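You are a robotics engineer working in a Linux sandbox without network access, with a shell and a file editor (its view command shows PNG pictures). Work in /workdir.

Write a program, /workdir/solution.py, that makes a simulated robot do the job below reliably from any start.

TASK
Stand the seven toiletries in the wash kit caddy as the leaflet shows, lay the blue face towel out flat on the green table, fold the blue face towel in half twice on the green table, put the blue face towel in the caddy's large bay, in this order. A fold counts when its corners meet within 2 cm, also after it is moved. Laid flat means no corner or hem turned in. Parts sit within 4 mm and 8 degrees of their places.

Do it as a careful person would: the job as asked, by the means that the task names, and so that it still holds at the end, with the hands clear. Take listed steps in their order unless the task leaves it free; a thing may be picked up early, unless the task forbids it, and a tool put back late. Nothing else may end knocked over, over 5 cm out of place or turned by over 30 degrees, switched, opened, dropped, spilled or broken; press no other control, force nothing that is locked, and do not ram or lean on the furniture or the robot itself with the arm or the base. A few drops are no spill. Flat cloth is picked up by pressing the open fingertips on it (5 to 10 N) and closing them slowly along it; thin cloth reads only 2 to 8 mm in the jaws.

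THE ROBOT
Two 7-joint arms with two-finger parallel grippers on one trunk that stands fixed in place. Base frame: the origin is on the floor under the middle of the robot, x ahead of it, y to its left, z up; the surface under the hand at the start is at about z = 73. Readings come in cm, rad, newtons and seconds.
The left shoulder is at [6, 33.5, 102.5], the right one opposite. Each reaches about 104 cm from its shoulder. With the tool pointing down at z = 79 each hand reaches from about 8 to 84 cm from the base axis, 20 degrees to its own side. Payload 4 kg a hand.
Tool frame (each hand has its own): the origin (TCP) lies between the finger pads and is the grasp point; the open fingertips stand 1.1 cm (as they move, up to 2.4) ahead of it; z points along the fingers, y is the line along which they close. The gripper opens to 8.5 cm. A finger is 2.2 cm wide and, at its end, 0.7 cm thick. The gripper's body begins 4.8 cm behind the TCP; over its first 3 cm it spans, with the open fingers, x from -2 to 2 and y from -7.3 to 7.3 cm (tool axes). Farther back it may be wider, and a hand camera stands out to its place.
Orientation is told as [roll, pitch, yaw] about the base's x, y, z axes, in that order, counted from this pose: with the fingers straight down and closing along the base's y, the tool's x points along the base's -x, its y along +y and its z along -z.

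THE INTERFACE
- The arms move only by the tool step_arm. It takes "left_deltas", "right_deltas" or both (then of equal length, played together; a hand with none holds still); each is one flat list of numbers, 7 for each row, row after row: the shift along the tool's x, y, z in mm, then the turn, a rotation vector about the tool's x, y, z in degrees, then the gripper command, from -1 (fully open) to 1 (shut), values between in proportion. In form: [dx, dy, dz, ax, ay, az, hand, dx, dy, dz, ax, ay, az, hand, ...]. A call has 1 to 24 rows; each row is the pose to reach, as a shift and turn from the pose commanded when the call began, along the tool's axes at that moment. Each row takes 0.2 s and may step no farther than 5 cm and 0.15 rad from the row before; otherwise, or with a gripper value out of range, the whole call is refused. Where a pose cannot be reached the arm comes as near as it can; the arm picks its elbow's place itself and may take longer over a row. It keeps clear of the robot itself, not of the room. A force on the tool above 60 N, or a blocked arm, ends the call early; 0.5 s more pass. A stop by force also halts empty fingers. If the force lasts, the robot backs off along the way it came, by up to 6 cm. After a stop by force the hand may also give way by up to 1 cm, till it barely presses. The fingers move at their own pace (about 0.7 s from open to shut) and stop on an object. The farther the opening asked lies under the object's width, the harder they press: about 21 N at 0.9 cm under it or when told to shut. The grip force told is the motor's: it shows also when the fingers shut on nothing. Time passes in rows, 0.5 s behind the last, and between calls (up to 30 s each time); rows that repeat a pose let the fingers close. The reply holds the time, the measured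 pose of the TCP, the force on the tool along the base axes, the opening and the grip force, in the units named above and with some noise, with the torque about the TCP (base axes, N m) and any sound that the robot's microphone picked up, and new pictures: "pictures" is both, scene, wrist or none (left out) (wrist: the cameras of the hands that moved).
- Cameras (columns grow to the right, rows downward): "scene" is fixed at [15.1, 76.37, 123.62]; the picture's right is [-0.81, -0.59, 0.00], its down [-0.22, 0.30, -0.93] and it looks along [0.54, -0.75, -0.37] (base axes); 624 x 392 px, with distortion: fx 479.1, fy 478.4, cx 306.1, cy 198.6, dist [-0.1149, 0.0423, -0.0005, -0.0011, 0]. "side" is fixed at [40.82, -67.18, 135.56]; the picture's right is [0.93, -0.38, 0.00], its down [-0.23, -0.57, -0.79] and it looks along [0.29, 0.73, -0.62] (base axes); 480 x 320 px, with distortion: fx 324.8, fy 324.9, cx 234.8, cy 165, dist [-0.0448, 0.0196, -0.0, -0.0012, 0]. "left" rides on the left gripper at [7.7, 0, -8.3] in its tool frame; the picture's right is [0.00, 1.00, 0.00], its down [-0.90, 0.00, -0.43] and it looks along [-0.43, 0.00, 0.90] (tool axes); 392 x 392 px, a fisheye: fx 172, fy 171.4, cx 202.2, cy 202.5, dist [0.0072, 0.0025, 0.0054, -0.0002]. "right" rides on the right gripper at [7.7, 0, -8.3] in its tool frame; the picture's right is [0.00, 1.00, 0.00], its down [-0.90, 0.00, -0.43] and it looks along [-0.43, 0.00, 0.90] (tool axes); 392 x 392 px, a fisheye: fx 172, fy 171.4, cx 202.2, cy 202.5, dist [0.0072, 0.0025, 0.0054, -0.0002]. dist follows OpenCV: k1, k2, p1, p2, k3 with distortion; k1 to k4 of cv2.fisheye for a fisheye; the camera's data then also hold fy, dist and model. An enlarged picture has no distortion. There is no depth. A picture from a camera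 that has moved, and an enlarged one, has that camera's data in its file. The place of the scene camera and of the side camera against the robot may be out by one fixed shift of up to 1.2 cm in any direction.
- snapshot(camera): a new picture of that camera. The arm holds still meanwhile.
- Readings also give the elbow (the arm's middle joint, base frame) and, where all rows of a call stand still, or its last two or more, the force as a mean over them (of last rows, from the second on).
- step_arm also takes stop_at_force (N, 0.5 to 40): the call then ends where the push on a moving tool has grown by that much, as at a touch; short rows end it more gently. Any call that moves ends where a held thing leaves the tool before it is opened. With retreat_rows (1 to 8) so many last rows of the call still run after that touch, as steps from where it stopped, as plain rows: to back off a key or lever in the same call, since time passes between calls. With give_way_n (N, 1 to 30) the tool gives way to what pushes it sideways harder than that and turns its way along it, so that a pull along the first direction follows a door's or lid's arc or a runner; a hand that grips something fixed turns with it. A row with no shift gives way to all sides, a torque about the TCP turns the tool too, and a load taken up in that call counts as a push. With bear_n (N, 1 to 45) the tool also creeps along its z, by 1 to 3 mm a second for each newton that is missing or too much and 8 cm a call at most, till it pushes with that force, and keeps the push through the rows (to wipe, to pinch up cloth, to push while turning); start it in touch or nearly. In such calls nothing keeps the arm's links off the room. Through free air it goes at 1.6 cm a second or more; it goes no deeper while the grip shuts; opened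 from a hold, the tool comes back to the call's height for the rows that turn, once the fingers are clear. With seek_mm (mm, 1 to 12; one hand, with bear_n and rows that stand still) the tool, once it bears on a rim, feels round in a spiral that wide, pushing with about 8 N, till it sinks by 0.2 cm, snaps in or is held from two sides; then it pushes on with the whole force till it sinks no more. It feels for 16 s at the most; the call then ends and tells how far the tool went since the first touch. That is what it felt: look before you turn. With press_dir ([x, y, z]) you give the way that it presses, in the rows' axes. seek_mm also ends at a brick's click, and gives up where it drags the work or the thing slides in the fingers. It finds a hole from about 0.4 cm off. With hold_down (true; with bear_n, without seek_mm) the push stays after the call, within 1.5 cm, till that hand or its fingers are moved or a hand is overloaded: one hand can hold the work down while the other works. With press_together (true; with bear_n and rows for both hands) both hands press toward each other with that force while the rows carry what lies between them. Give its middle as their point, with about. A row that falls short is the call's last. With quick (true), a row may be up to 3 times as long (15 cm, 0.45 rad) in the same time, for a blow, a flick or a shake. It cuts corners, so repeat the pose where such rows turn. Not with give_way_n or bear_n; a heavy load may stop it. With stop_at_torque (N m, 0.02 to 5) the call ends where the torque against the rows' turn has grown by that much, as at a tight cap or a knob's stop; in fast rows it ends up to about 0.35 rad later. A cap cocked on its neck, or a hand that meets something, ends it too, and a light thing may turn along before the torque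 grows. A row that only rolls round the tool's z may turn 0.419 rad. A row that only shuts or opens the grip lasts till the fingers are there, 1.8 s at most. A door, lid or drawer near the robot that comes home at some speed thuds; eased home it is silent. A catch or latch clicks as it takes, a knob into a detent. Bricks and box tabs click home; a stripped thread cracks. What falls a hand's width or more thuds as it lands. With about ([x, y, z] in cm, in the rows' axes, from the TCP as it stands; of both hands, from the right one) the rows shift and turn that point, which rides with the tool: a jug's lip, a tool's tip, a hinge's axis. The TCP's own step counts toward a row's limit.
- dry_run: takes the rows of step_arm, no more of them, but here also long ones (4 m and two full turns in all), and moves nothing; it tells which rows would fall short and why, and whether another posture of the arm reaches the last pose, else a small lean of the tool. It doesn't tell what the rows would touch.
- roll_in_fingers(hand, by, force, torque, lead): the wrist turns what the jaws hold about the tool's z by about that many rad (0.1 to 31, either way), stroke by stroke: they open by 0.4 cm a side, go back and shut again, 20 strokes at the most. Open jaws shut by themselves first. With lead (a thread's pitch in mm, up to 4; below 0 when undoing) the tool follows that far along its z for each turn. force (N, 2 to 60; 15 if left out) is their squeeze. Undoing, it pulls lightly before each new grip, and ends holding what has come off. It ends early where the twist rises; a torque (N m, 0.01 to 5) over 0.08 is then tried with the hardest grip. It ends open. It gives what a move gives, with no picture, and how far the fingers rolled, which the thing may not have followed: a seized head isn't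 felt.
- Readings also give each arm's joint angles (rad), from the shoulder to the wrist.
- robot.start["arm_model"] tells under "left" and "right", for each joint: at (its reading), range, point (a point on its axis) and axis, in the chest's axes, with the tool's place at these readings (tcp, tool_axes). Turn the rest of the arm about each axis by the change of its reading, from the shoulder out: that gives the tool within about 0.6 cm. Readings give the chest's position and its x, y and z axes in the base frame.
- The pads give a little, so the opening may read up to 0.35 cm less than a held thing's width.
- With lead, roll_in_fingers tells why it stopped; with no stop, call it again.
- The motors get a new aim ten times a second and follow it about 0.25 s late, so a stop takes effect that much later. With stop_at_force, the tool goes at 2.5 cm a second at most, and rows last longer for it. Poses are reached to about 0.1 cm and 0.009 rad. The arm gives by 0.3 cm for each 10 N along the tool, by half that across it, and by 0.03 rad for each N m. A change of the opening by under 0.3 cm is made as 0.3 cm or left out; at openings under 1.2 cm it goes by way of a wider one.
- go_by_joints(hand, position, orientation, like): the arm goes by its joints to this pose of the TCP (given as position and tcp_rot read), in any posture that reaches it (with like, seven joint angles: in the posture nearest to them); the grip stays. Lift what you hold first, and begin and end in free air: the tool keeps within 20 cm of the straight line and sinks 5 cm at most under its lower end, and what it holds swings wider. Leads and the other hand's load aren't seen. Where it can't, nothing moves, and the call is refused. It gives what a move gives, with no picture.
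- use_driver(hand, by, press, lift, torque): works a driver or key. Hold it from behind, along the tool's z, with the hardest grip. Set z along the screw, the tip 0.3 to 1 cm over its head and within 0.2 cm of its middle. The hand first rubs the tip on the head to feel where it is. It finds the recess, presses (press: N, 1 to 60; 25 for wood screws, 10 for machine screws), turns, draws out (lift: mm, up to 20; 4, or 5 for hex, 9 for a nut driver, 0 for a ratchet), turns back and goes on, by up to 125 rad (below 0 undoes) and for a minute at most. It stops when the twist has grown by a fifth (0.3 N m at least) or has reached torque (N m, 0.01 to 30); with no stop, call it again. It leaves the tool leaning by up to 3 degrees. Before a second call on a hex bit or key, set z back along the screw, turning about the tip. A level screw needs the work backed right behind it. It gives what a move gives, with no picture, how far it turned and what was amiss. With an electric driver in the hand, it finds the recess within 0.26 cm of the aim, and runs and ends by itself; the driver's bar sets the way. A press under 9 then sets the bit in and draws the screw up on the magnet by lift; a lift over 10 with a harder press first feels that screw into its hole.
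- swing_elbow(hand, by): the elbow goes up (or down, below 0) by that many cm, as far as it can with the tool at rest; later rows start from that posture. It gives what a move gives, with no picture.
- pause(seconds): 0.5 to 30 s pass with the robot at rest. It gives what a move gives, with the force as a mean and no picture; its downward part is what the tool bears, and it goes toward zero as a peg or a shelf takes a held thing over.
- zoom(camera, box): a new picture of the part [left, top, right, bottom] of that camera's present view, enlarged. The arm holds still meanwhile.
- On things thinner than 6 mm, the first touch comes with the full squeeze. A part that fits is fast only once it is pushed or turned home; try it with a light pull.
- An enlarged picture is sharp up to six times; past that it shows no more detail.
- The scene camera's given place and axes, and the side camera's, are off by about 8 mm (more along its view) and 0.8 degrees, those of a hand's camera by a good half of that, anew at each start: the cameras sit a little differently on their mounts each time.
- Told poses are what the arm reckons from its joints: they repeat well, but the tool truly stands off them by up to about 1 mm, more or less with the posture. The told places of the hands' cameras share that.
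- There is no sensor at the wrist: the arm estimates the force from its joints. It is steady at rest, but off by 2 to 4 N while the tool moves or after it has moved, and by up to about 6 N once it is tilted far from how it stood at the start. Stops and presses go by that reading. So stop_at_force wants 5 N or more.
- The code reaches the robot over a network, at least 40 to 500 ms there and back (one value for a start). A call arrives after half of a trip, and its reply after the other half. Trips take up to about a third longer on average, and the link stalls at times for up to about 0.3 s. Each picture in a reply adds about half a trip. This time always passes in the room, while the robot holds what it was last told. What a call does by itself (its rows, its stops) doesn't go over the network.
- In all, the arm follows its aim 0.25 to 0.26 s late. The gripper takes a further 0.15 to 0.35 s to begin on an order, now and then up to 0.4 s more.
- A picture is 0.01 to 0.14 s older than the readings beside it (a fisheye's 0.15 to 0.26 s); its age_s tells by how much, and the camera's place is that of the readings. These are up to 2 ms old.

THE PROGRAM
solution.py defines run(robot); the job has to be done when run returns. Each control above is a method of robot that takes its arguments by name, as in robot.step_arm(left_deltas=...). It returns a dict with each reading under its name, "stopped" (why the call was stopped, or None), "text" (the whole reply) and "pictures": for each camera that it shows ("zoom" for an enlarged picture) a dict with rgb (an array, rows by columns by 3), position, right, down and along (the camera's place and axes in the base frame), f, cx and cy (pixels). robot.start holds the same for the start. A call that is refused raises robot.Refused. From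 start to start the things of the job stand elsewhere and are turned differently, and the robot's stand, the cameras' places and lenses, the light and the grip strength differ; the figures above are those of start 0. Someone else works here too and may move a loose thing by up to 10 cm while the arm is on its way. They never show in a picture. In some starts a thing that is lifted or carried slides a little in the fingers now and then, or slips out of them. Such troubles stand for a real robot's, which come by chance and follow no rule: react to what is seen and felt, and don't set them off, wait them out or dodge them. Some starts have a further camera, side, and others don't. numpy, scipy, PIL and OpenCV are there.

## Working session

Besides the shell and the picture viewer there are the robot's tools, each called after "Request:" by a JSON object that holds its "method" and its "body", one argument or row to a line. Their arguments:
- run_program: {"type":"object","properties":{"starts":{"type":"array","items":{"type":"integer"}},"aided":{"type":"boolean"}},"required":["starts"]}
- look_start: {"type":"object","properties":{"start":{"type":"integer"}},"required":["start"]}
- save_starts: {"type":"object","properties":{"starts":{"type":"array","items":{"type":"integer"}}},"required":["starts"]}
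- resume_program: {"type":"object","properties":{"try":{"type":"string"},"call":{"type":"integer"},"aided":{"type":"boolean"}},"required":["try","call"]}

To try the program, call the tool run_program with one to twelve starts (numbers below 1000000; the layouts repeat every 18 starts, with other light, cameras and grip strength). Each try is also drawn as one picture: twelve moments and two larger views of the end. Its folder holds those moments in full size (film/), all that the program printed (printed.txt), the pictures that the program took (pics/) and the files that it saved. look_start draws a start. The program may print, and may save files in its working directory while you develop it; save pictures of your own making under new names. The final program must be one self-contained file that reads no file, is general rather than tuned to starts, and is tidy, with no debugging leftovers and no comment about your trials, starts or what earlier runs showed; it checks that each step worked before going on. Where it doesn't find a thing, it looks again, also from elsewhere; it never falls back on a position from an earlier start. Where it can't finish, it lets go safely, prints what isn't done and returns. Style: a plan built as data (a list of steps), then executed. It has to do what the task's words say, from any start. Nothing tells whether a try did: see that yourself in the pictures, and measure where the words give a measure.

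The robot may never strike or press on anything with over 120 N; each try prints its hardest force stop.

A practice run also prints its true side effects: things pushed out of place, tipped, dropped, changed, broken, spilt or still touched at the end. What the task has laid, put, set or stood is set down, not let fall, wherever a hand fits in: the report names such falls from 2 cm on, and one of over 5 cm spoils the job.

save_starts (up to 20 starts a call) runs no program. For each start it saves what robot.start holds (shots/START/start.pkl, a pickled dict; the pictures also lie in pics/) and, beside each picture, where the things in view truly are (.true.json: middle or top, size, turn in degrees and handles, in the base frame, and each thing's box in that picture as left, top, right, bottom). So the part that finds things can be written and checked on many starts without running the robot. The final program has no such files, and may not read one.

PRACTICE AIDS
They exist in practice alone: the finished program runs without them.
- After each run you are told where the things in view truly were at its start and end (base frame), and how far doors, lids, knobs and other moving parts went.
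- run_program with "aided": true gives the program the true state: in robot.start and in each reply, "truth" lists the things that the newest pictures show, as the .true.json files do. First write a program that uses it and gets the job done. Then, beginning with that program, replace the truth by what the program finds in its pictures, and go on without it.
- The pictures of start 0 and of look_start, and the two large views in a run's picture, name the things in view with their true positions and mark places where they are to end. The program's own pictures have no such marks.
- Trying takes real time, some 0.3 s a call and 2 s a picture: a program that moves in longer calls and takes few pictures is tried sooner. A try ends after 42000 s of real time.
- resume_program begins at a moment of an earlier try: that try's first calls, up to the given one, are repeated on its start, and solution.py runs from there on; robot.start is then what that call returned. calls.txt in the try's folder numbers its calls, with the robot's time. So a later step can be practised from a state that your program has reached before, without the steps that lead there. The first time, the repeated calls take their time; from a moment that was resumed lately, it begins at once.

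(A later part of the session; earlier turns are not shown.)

```bash
cd /workdir; cat dev/p5_towel.py; cat dev/e6.py dev/dbg.py
```

```text
# ---------------------------------------------------------------- seeing the towel

TOWEL = 28.5
LAYER = 0.5


def largest(mask):
    """The largest patch of a mask, with its holes filled."""
    labels, count = ndimage.label(mask)
    if count == 0:
        return mask
    return ndimage.binary_fill_holes(labels == np.argmax(np.bincount(labels[mask])))


def blue_in(job, hand, view, chart, z):
    """Where on a chart a view shows the towel's blue, with its stripes bridged; and where it shows anything."""
    blue, seen = chart.paint(view, z, job.palettes[hand].match(view, "towel"))
    blue = (chart.blurred(blue, 0.1) > 0.5) & seen & ~view.hides(job.others(), chart.at(z))
    return largest(chart.grown(chart.grown(blue, 0.8), -0.8)), seen


def cloth_in(job, hand, view, chart, z):
    """The same with its white hem: all that lies next to the blue and is not green."""
    blue, seen = blue_in(job, hand, view, chart, z)
    around = chart.grown(blue, 5.0) & ~chart.grown(blue, 1.5) & seen
    if not around.any():
        return blue, seen
    colours = chart.blurred(chart.paint(view, z)[0], 0.07)
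    colours = colours * TABLE_GREEN / np.median(colours[around], 0)
    hem = (colours @ [0.35, -1.0, 0.65] > -0.028 * colours.sum(2)) & chart.grown(blue, 1.1)
    return largest(chart.grown(chart.grown(hem | blue, -0.15), 0.15)), seen


class Shape:
    """The towel's outline from above. Its corners: near left, near right, far right, far left."""

    def __init__(self, chart, mask):
        self.chart, self.mask, self.confirmed = chart, mask, False
        self.area = mask.sum() * chart.cell ** 2
        if self.area < 60:
            raise Trouble("the towel was not found")
        self.middle = chart.xy[mask].mean(0)
        cells = max(cv2.findContours(np.uint8(mask), cv2.RETR_EXTERNAL, cv2.CHAIN_APPROX_NONE)[0], key=len)[:, 0]
        points = ndimage.gaussian_filter1d(chart.xy[cells[:, 1], cells[:, 0]], 1.0, axis=0, mode="wrap")
        way = np.r_[0, np.cumsum(np.linalg.norm(np.diff(points, axis=0), axis=1))]
        self.points = np.column_stack([np.interp(np.arange(0, way[-1], 0.1), way, values) for values in points.T])
        angle = wrapped(np.radians(cv2.minAreaRect(np.float32(self.points))[2]), np.pi / 2)
        outward = heading(angle + np.pi * np.array([0.75, -0.75, -0.25, 0.25])).T
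        self.corners = self.points[(self.points @ outward.T).argmax(0)] + 0.15 * outward
        self.sides = np.linalg.norm(self.corners - np.roll(self.corners, -1, 0), axis=1)
        self.left = unit(self.corners[3] - self.corners[2])
        self.far = -left_of(self.left)

    def is_rectangle(self, depth, width, within):
        """Whether it is a full rectangle of about this size."""
        diagonals = np.linalg.norm(self.corners[:2] - self.corners[2:], axis=1)
        misses = np.r_[self.sides - [width, depth, width, depth], (diagonals - np.hypot(depth, width)) / 1.3]
        log('rectangle',misses,round(self.area/(depth*width),3))  #DBG
        return np.abs(misses).max() < within and abs(self.area - depth * width) < 0.7 * within * (depth + width)

    def tips(self):
        """The outline's pointed places, each with how much it looks like a corner of the cloth."""
        def bend(steps):
            back, on = (np.roll(self.points, k, 0) - self.points for k in (steps, -steps))
            return np.pi - np.abs(wrapped(np.arctan2(*on.T) - np.arctan2(*back.T)))

        convex = self.chart.value(self.chart.blurred(self.mask, 0.5), self.points) < 0.45
        pointed = np.minimum((bend(6) + bend(11)) / 2, 1.45) * convex + 0.05 * bend(8)
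        found = (pointed == ndimage.maximum_filter1d(pointed, 21, mode="wrap")) & (pointed > 0.4)
        return list(zip(np.flatnonzero(found), pointed[found]))

    def hem_ends(self):
        """The two tips that seem most to be the ends of one hem: for each hand, a tip and the way into it."""
        cloth, pairs = self.chart.xy[self.mask][::25], []
        far_hem_bonus = 0.7 if self.area < 0.8 * TOWEL ** 2 else -0.2
        for (first, first_merit), (second, second_merit) in itertools.combinations(self.tips(), 2):
            ends = sorted((first, second), key=lambda index: -self.points[index, 1])
            left, right = self.points[ends]
            length, slant = np.linalg.norm(left - right), abs(angle_of(left - right) - np.pi / 2)
            way_round = 0.1 * abs(wrapped(second - first, len(self.points)))
            nearer = ((cloth - right) @ left_of(left - right) > 0).mean()
            if 13 < length < TOWEL + 2 and slant < 1.1:
                pairs.append((1.5 * (first_merit + second_merit) + 0.15 * length - 3.5 * max(slant - 0.4, 0)
                              - 0.1 * max(way_round - TOWEL - 2, 0) - 3 * max(min(nearer, 1 - nearer), 0.25)
                              + far_hem_bonus * nearer, ends))
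        log('pairs',[(round(m,2),self.points[e].ravel()) for m,e in sorted(pairs)[::-1][:3]])  #DBG
        if not pairs:
            raise Trouble("no two corners of the towel were found")
        return {hand: (self.points[index], unit(np.take(self.points, [index - 12, index + 12], 0, mode="wrap").mean(0)
                                                - self.points[index]))
                for hand, index in zip(HANDS, max(pairs)[1])}


def watch_from(job, hand, middle):
    """A view of the towel from a hand's own side."""
    return job.view_from([middle[0] + 2, middle[1] + 17 * SIDE[hand], TABLE + 31], np.pi * SIDE[hand],
                         block([*middle, TABLE + 1], [18, 18, 1]), hand)


def see_towel(job, middle):
    """Measures the towel's outline as what both hands' cameras agree on."""
    before = job.towel
    for _ in range(2):
        chart = Chart(middle - 24, middle + 24, 0.08)
        views = {hand: watch_from(job, hand, middle) for hand in HANDS}
        masks, seen = zip(*(cloth_in(job, hand, view, chart, TABLE + 0.3) for hand, view in views.items()))
        job.towel = Shape(chart, largest(np.any(masks, 0) & np.all(np.array(masks) | ~np.array(seen), 0)))
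        towel_log(job)  #DBG
        if np.abs(job.towel.points - middle).max() < 20.0:
            break
        middle = job.towel.middle
    job.towel.confirmed = before is not None and np.abs(job.towel.corners - before.corners).max() < 0.4


def corner_below(job, hand, index):
    """Measures a corner of the outline anew, from the hand that holds cloth near it."""
    corner = job.towel.corners[index]
    outward = unit(corner - job.towel.corners[index - 1]) + unit(corner - job.towel.corners[index - 3])
    chart = Chart(corner - 6, corner + 6, 0.06)
    view = job.body.look(hand, block([*corner, TABLE], [6, 6, 0]))
    cloth, seen = cloth_in(job, hand, view, chart, TABLE + 0.4)
    points = chart.xy[cloth & seen & (np.linalg.norm(chart.xy - corner, axis=2) < 3.0)]
    found = points[(points @ outward).argmax()] + 0.1 * outward if len(points) else corner
    corner_log(index, found, corner)  #DBG
    return found if np.linalg.norm(found - corner) < 2.7 else corner


def free_square(chart, free):
    """The middle of the place where the spread towel has most room round it."""
    cost = chart.xy @ [0.1, 0.3]
    for margin, weight in ((0.5, 1.0), (2.5, 0.5), (4.0, 0.15), (6.0, 0.04)):
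        side = TOWEL + 2 * margin
        cost += weight * side ** 2 * ndimage.uniform_filter(1.0 - free, round(side / chart.cell) | 1, mode="nearest")
    return next(chart.peaks(-cost, 1, 1.0))[0]


def find_towel(job):
    """Finds the towel, and a free part of the green table for the work."""
    job.park("left")
    x, y = job.caddy.place[:2]
    for place in ((x - 8, y + 30), (x - 4, y + 42), (x - 14, y + 14)):
        chart = Chart((22, y + 4), (98, y + 68), 0.25)
        view = job.view_from([min(place[0], 54), place[1], TABLE + 42], -1.57, block([*place, TABLE], [42, 36, 0]))
        cloth, _ = cloth_in(job, "right", view, chart, TABLE)
        if cloth.sum() * chart.cell ** 2 > 100:
            green, seen = chart.paint(view, TABLE, job.palettes["right"].match(view, "table"))
            free = (chart.blurred(green, 0.5) > 0.3) & seen | chart.grown(cloth, 1.5)
            job.work_place = free_square(chart, free)
            log('work place',job.work_place)  #DBG
            return see_towel(job, chart.xy[cloth].mean(0))
    raise Trouble("the towel was not found")


# ---------------------------------------------------------------- handling the towel

def towel_pose(job, hand, xy, z, yaw, lean=(0.0, 0.0)):
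    """The pose that puts the shut fingertips at a place, within reach."""
    arm = job.body.arms[hand]
    leaned = arm.in_reach(tips_at(make_pose(xy, z, yaw, lean)))
    return tips_at(make_pose(xy, z, yaw, leaned[3:5]))


class Pinch:
    """A grip on the towel's edge: one finger comes down on the table, the other on the cloth."""

    def __init__(self, job, hand, xy, inward, yaw, opening, thickness, lean):
        self.hand, self.xy, self.inward, self.opening, self.lean = hand, xy, inward, opening, lean
        tips = make_pose(xy, TABLE, yaw, lean_toward(inward, lean))
        tips[3:5] = job.body.arms[hand].in_reach(tips_at(raised(tips, 1.5), opening), level=True)[3:5]
        tilt = np.abs(axes_of(tips)[2])
        height = 1.1 * tilt[0] + max((opening / 2 + 0.7) * tilt[1], thickness - opening / 2 * tilt[1])
        self.pose = tips_at(raised(tips, height), opening)

    def still_there(self, job):
        """Whether the towel lies under the hovering hand as it was measured."""
        chart = Chart(self.xy - 5, self.xy + 5, 0.1)
        view = job.body.look(self.hand, block([*self.xy, TABLE], [5, 5, 0]))
        blue, seen = blue_in(job, self.hand, view, chart, TABLE + 0.4)
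        expected = job.towel.chart.value(job.towel.mask, chart.xy) > 0.5
        log('hover',self.hand,(blue == expected)[seen].mean(),seen.mean())  #DBG
        return (blue == expected)[seen].mean() > 0.7

    def rolling_shut(self, pose, thickness):
        """Rows that keep one fingertip still on the cloth while the other slides up to it on the table."""
        def half_way(opening, lean):
            return opening / 2 * np.append(self.inward * np.cos(lean), np.sin(lean))

        inner, rows = tips_of(pose, self.opening)[:3] + half_way(self.opening, self.lean), []
        for opening in np.arange(self.opening - 0.35, thickness + 1.19, -0.35):
            lean = np.arcsin(thickness / (opening + 0.7))
            tips = inner - half_way(opening, lean)
            leaned = make_pose(tips, tips[2], pose[5], self.pose[3:5] + lean_toward(self.inward, lean - self.lean))
            rows.append(np.append(tips_at(leaned, opening), opening))
        return rows + 2 * rows[-1:]


def press_on(job, pinches):
    """Presses the open fingertips down."""
    body, arms = job.body, job.body.arms
    for each in pinches:
        job.go(each.hand, raised(each.pose, 9.0), each.pose[5], each.opening)
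        each.pose[5] = arms[each.hand].unwound(each.pose)[5]
    if not job.towel.confirmed and not all(each.still_there(job) for each in pinches):
        raise Trouble("the towel has moved")
    body.move({each.hand: raised(each.pose, 3.0) for each in pinches}, step=2.0)
    body.follow({each.hand: raised(each.pose, 0.2) for each in pinches}, step=0.5, stop_at_force=12)
    if max(arms[each.hand].pose[2] - each.pose[2] for each in pinches) > 2.5:
        raise Trouble("something is in the way of the fingers")
    body.follow({each.hand: arms[each.hand].pose for each in pinches}, rows=3, bear_n=7)


def take_up(job, hands):
    """Eases the shut fingers off the table; tells where their tips are."""
    arms = job.body.arms
    job.body.follow({hand: raised(arms[hand].pose, 0.9) for hand in hands}, rows=2)
    log('GRIPS',[arms[hand].opening for hand in hands])  #DBG
    holds_cloth(job, hands)
    return {hand: tips_of(arms[hand].pose)[:2] for hand in hands}


def pinch(job, pinches, shift):
    """Closes the pressed fingertips slowly along the cloth, while the hands move in by `shift`."""
    press_on(job, pinches)
    job.body.follow({each.hand: shifted(job.body.arms[each.hand].pose, shift * each.inward) for each in pinches},
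                    0.0, rows=8, bear_n=7)
    return take_up(job, [each.hand for each in pinches])


def holds_cloth(job, hands):
    if min(job.body.arms[hand].opening for hand in hands) < 0.1:
        raise Trouble("the towel is not in the fingers")


def lead(job, legs, step=2.2):
    """Moves hands that hold the towel."""
    job.body.move(legs, step=step, within=1.5)
    holds_cloth(job, legs)


def let_go(job, outward, opening, sweep=0.0):
    """Opens each hand by its outer finger, strokes the pinched end flat with the inner one, and rises."""
    body, arms = job.body, job.body.arms
    body.follow({hand: shifted(arms[hand].pose, way * (opening - arms[hand].opening) / 2)
                 for hand, way in outward.items()}, opening, rows=3)
    if sweep:
        body.follow({hand: shifted(arms[hand].pose, way * sweep) for hand, way in outward.items()}, step=0.6)
    body.move({hand: arms[hand].in_reach(raised(arms[hand].pose, 7.0)) for hand in outward}, step=1.5, within=2.0)


def arc(job, hand, start, end, yaw):
    """Poses that take the fingertips over in an arch, from one place to just short of another."""
    shares = np.linspace(0, 1, 17)[1:-1]
    points = start + np.outer(shares, end - start) + np.outer(11.0 * np.sin(np.pi * shares) ** 0.9, UP)
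    return [towel_pose(job, hand, point, point[2], yaw) for point in points]


def lay_out(job, attempt):
    """Lifts the towel by the ends of one hem and draws it out over the table, that hem first."""
    towel = job.towel
    ends, pinches = towel.hem_ends(), []
    true_ends({h: e[0] for h, e in ends.items()})  #DBG
    along = unit(ends["left"][0] - ends["right"][0])
    way = np.sign((towel.middle - ends["right"][0]) @ left_of(along))
    spread = towel.area > 0.8 * TOWEL ** 2
    for hand, (tip, into) in ends.items():
        turn, straight = -SIDE[hand] * way, angle_of(-SIDE[hand] * along)
        hem = heading(straight + np.clip(wrapped(angle_of(into) - turn * np.pi / 4 - straight), -0.45, 0.45))
        side, yaw = turn * left_of(hem), angle_of(-SIDE[hand] * hem) - np.pi / 2 + np.pi * SIDE[hand]
        deeper = 0.3 * (attempt % 3)
        pinches.append(Pinch(job, hand, tip + 1.8 * hem + 1.2 * side, side, yaw + np.pi / 2 * SIDE[hand], 4.2, LAYER, 0.05)
                       if spread else Pinch(job, hand, tip + (1.6 + deeper) * (hem + side), hem, yaw, 5.0, LAYER, 0.1))
    held = pinch(job, pinches, 1.7 if spread else 1.0)
    x, y = job.work_place

    def both(ahead, z, span):
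        return {hand: towel_pose(job, hand, (x + way * ahead, y + SIDE[hand] * span / 2), TABLE + z,
                                 np.pi * SIDE[hand] * (1.5 if spread else 1.0),
                                 lean_toward(heading(0.0), 0.0 if spread else 0.15 * way)) for hand in HANDS}

    lead(job, {hand: raised(job.body.arms[hand].pose, 8.0) for hand in HANDS})
    lead(job, both(-13, 31, max(np.linalg.norm(held["left"] - held["right"]), 19.0)), step=1.6)
    taut = job.body.follow(both(-14.6, 31, TOWEL - (3.5 if spread else 5.5)), step=0.5, stop_at_force=14)
    job.body.rest(1.0)
    span = job.left.pose[1] - job.right.pose[1] - (0.6 if taut else 0.0)
    log('span',span,taut)  #DBG
    last = 10.0 if spread else 11.4
    legs = [both(ahead, z, span) for ahead, z in ((-14.6, 28), (-7.6, 21), (6.4, 7), (last - 1.5, 2), (last, 0.8))]
    lead(job, {hand: [poses[hand] for poses in legs] for hand in HANDS})
    let_go(job, {hand: way * heading(0.0) if spread else heading(SIDE[hand] * np.pi / 2) for hand in HANDS},
           2.2, 2.0 if spread else 3.0)
    see_towel(job, job.work_place)


def is_flat(towel):
    return towel.is_rectangle(28.6, 28.9, 1.2)


def fold_away(job, attempt):
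    """Both hands lay the near corners on the far ones, a little to the right, where the second fold evens it out."""
    towel = job.towel
    along = unit(towel.corners[0] - towel.corners[1])
    inward = -left_of(along)
    yaws = {hand: angle_of(inward) + 1.5 * np.pi * SIDE[hand] for hand in HANDS}
    held = pinch(job, [Pinch(job, hand, corner + 1.2 * inward - 1.8 * SIDE[hand] * along, inward,
                             yaws[hand], 4.2, LAYER, 0.05) for hand, corner in zip(HANDS, towel.corners)], 1.7)
    span = np.linalg.norm(held["left"] - held["right"])

    def ends(far_left, far_right):
        left = unit(far_left - far_right)
        middle = (far_left + far_right) / 2 + 3.0 * left_of(left) - 0.8 * left
        return {hand: np.append(middle + SIDE[hand] * span / 2 * left, TABLE + 1.3) for hand in HANDS}

    lead(job, {hand: arc(job, hand, np.append(held[hand], TABLE + 0.4), end - np.append(towel.far, 0), yaws[hand])
               for hand, end in ends(towel.corners[3], towel.corners[2]).items()}, step=4.5)
    lead(job, {hand: towel_pose(job, hand, end, end[2], yaws[hand])
               for hand, end in ends(corner_below(job, "left", 3), corner_below(job, "right", 2)).items()}, step=0.8)
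    towel_log(job,'hang')  #DBG
    let_go(job, dict.fromkeys(HANDS, towel.far), 2.5, V('sweep1',0.0))
    see_towel(job, towel.middle + 5 * towel.far)


def fold_across(job, attempt):
    """The left hand lays the left end of the folded towel on its right end."""
    towel = job.towel
    yaw, back = angle_of(towel.far) + np.pi, 4.5
    down_left, down_right = (unit(towel.corners[near] - towel.corners[far]) for near, far in ((0, 3), (1, 2)))
    job.rise("right", TABLE + 20)
    job.go("right", shifted(job.right.pose, [-6.0, -20.0]))
    held = pinch(job, [Pinch(job, "left", towel.corners[3] + back * down_left - 1.7 * towel.left, -towel.left,
                             yaw, 4.6, 2.2 * LAYER, 0.17)], 1.6)["left"]
    offset = back * down_right + 5.4 * towel.left
    lead(job, {"left": arc(job, "left", np.append(held, TABLE + 0.5),
                           np.append(towel.corners[2] + offset + towel.left, TABLE + 2.5), yaw)}, step=4.5)
    lead(job, {"left": towel_pose(job, "left", corner_below(job, "left", 2) + offset, TABLE + 2.5, yaw)}, step=0.8)
    towel_log(job,'hang')  #DBG
    let_go(job, {"left": -towel.left}, 2.8, 3.5)
    see_towel(job, towel.middle - 7 * towel.left)


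def put_in_bay(job, attempt):
    """The right hand takes all layers by their open edge and lays the towel in the large bay, its fold first."""
    towel, caddy, arm = job.towel, job.caddy, job.right
    job.park("left")
    back, opening = V('back3',5.0), V('w3',7.0)
    edge = towel.corners[2] + back * unit(towel.corners[1] - towel.corners[2])
    grip = Pinch(job, "right", edge + (opening / 2 - 0.5) * towel.left, towel.left, angle_of(towel.far) - np.pi,
                 opening, 3.8 * LAYER, 1.5 / (opening + 0.7))
    press_on(job, [grip])
    job.body.play({"right": grip.rolling_shut(arm.pose, 3 * LAYER)}, bear_n=7)
    job.body.follow({"right": shifted(arm.pose, 0.3 * towel.left)}, 0.0, rows=4)
    held = take_up(job, ["right"])["right"]
    if arm.opening < 1.1:
        raise Trouble("not all layers of the towel are in the fingers")
    lead(job, {"right": [towel_pose(job, "right", held + aside * towel.left, TABLE + z, arm.pose[5],
                                    lean_toward(towel.left, lean))
                         for aside, z, lean in ((1, 5, 0.4), (3, 9, 0.3), (3, 15.5, 0.2))]}, step=1.8)
    towel_log(job,'hang')  #DBG
    ahead, left = BAY_MIDDLE[0] + 7.4 - back, left_of(heading(caddy.place[2]))
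    end = (held - edge) @ towel.left - 7.9
    lead(job, {"right": [towel_pose(job, "right", caddy.at((ahead, aside)), FLOOR + z, caddy.place[2] - np.pi,
                                    lean_toward(left, lean))
                         for aside, z, lean in ((5.5, 15.1, 0.2), (5.5, 11, 0.2), (2.2, 8, 0.3),
                                                (end + 1.2, 4.8, 0.4), (end, 2.0, 0.4))]}, step=1.5)
    towel_log(job,'hang')  #DBG
    job.body.move({"right": towel_pose(job, "right", caddy.at((ahead, end - 1.2)), FLOOR + 2.9, arm.pose[5])}, 4.0,
                  step=0.5, rows=5)
    towel_log(job,'hang')  #DBG
    let_go(job, {"right": -left}, 4.0, V('sweep3',2.5))
    view = job.view_from(caddy.at(BAY_MIDDLE, TABLE + 30), -np.pi, block(caddy.at(BAY_MIDDLE), [12, 12, 0]))
    towel_log(job,'bay')  #DBG

VARIANTS={'sweep1':((0,2.0),3),'w3':((7.0,6.0),1),'sweep3':((2.5,0),2),'back3':((4.5,6.5),4)}
def attempt(job,f,n,ok=lambda job:True):
    for a in range(n):
        try:
            f(job,a)
            if ok(job): return True
            log('NOT OK',f.__name__)
        except Trouble as t:
            log('TROUBLE',t); job.bad.append(f.__name__+':'+str(t)[:30])
            hs=[h for h in HANDS if job.body.arms[h].asked<1]
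            if hs:
                job.body.follow({h:raised(job.body.arms[h].pose,min(0,77-job.body.arms[h].pose[2])) for h in hs},step=2); let_go(job,dict.fromkeys(hs,np.zeros(2)),4.0)
            for h in HANDS: job.rise(h,90)
            see_towel(job,job.towel.middle)
    return False
def run(robot):
    job=Job(robot); job.park('left'); find_caddy(job); match_cameras(job); bad=job.bad=[]
    for thing in job.toiletries:
        for k in range(2):
            try:
                stand_in_caddy(job,thing); break
            except Trouble as t:
                log('TROUBLE',t); bad.append(str(t)[:40]); job.body.look('right',block(job.right.pose[:3]-3*UP,[9,9,4]))
                if job.right.asked<job.right.opening-.1:
                    job.body.follow({'right':raised(job.right.pose,-9)},step=.4,stop_at_force=7)
                job.body.grip(['right'],job.right.opening+.8,2); thing.likely=[]
                if is_stowed(job,thing): break
    for t in job.toiletries:
        if not t.stowed and t.name in TRUTH:
            c=np.array(TRUTH[t.name]['centre']); job.view_from([c[0],c[1],c[2]+24],-1.57,block(c,[9,9,0])); t.foot=None
    find_towel(job)
    if attempt(job,lay_out,3,lambda job:is_flat(job.towel)) and attempt(job,fold_away,2):
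        job.towel.is_rectangle(14.4,28.8,1)
        if attempt(job,fold_across,2):
            job.towel.is_rectangle(14.4,14.8,1); attempt(job,put_in_bay,2)
    print(sum(t.stowed for t in job.toiletries),bad)


# ================= development wrapper =================
import builtins as _b, pickle as _pk, time as _tm, traceback as _tb, sys as _sys, os as _os
np.set_printoptions(precision=2, suppress=True, linewidth=220)
_LOG = open('log.txt', 'w'); TRUTH = {}; _PICS = []; _T0 = _tm.time(); _ST = {'t': 0, 'n': 0}
def log(*a): _b.print(*a, file=_LOG, flush=True)
def _stack():
    return '<'.join(f.name for f in _tb.extract_stack()[::-1] if f.filename.endswith('solution.py') and f.name not in ('<genexpr>','look','view_from','stand_in_caddy','_stack','call','play','follow','move','run','_run','_wrapped','<lambda>'))[:60]
class _Proxy:
    def __init__(s, r):
        s._r = r; s.Refused = r.Refused; s.start = dict(r.start); s._note(r.start, 'start')
        if 'arm_model' not in s.start: log('no arm model in start')
    def _note(s, r, name):
        for t in r.get('truth') or []: TRUTH[t['name']] = t
        if 't' in r: _ST['t'] = r['t']
        if 'left_position' in r: _ST['read'] = {k: v for k, v in r.items() if k.startswith(('left_', 'right_'))}
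        for c, p in (r.get('pictures') or {}).items():
            q = dict(p); q['rgb'] = cv2.imencode('.png', p['rgb'][..., ::-1])[1].tobytes()
            with open('pics.pkl', 'ab') as f: _pk.dump(dict(n=_ST['n'], t=_ST['t'], cam=_ST.get('cam', c) if c == 'zoom' else c, kind=c, by=_stack(), pic=q, truth=dict(TRUTH), read=_ST.get('read'), err={k: v.copy() for k, v in _ST.get('err', {}).items()}), f)
    def __getattr__(s, name):
        def call(**k):
            _ST['n'] += 1; _ST['cam'] = k.get('camera')
            try: r = getattr(s._r, name)(**k)
            except s._r.Refused as e:
                _ST['n'] -= 1; log(f'  REFUSED {name} {_stack()}: {e}'); raise
            s._note(r, name); o = ''
            hs = [h for h in HANDS if h + '_deltas' in k or k.get('hand') == h]
            for h in hs:
                if h + '_position' in r: o += f" {h[0].upper()}{np.array(r[h+'_position'])}{np.degrees(r[h+'_tcp_rot']).round().astype(int)} F{np.round(r[h+'_contact_force']).astype(int)} w{r[h+'_grip_width']} g{r[h+'_grip_force']:.0f} q{np.round(r[h+'_joint angles'],1)}"
            if name != 'pause': log(f"#{_ST['n']} {_ST['t']:.0f}s {name[:4]} {_stack()}{o}" + (f" STOP {r['stopped'][:90]}" if r.get('stopped') else '') + ''.join(f' SOUND {v}' for kk, v in r.items() if 'sound' in kk or 'heard' in kk))
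            return r
        return call
_init = Body.__init__
def _binit(s, r): _init(s, r); _ST['err'] = s.camera_error
Body.__init__ = _binit
def print(*a): log('PRINT', *a); _b.print(*a)
_run = run
def run(robot):
    try: _run(_Proxy(robot))
    except Exception: log(_tb.format_exc()); _b.print("X")
    log('wall', round(_tm.time() - _T0), 'sim', _ST['t'], 'cpu', round(_tm.process_time()))
import re as _re
_m = _re.search(r'start(\d+)', _os.getcwd() + ' '.join(_sys.argv)); _K = int(_m[1]) if _m else _os.getpid()
log('cwd', _os.getcwd(), _K)
def V(name, default):
    v = globals().get('VARIANTS', {}).get(name)
    if v is None: return default
    x = v[0][(_K // v[1]) % len(v[0])]; log('VARIANT', name, x); return x
def _C():
    t = TRUTH.get('blue face towel'); return None if t is None else np.array(t['own_corners'])
def towel_log(job, tag=None):
    if tag == 'hang':
        job.body.robot.snapshot(camera='scene')
    c = _C()
    if c is None: return
    t = TRUTH['blue face towel']
    log('TOWEL', tag or '', _stack().split('<')[1 if tag else 2][:11], 'c2', c[2], 'd0', c[0]-c[2], 'd1', c[1]-c[2], 'd3', c[3]-c[2], 'top', t['top_z'], 'open', t['lies_open'], 'quad', (np.array(t['corners'])-c[2])[:,:2].ravel(), 'hands', *(np.array(_ST['read'][h+'_position'])-c[2] for h in HANDS), '|')
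    if not tag: log('SEEN', (job.towel.corners - c[2, :2]).ravel(), 'sides', job.towel.sides, 'area', round(job.towel.area))
    if tag == 'bay': log('BAYPOS', job.caddy.own(c).ravel() - np.tile(BAY_MIDDLE, 4))
def true_ends(ends):
    c = _C()
    if c is None: return ends
    e = {h: np.linalg.norm(c[:, :2] - p, axis=1) for h, p in ends.items()}
    log('ENDS', {h: (int(v.argmin()), round(float(v.min()), 2)) for h, v in e.items()})
    if globals().get('FALLBACK') and (max(v.min() for v in e.values()) > 1.5 or (e['left'].argmin() - e['right'].argmin()) % 2 == 0):
        log('FALLBACK'); return {'right': c[2, :2], 'left': c[3, :2]}
    return ends
def corner_log(i, found, old):
    c = _C()
    if c is not None: log('CORNER', i, 'moved', found - old, 'err', found - c[i, :2], found - c[3 - i, :2])
```

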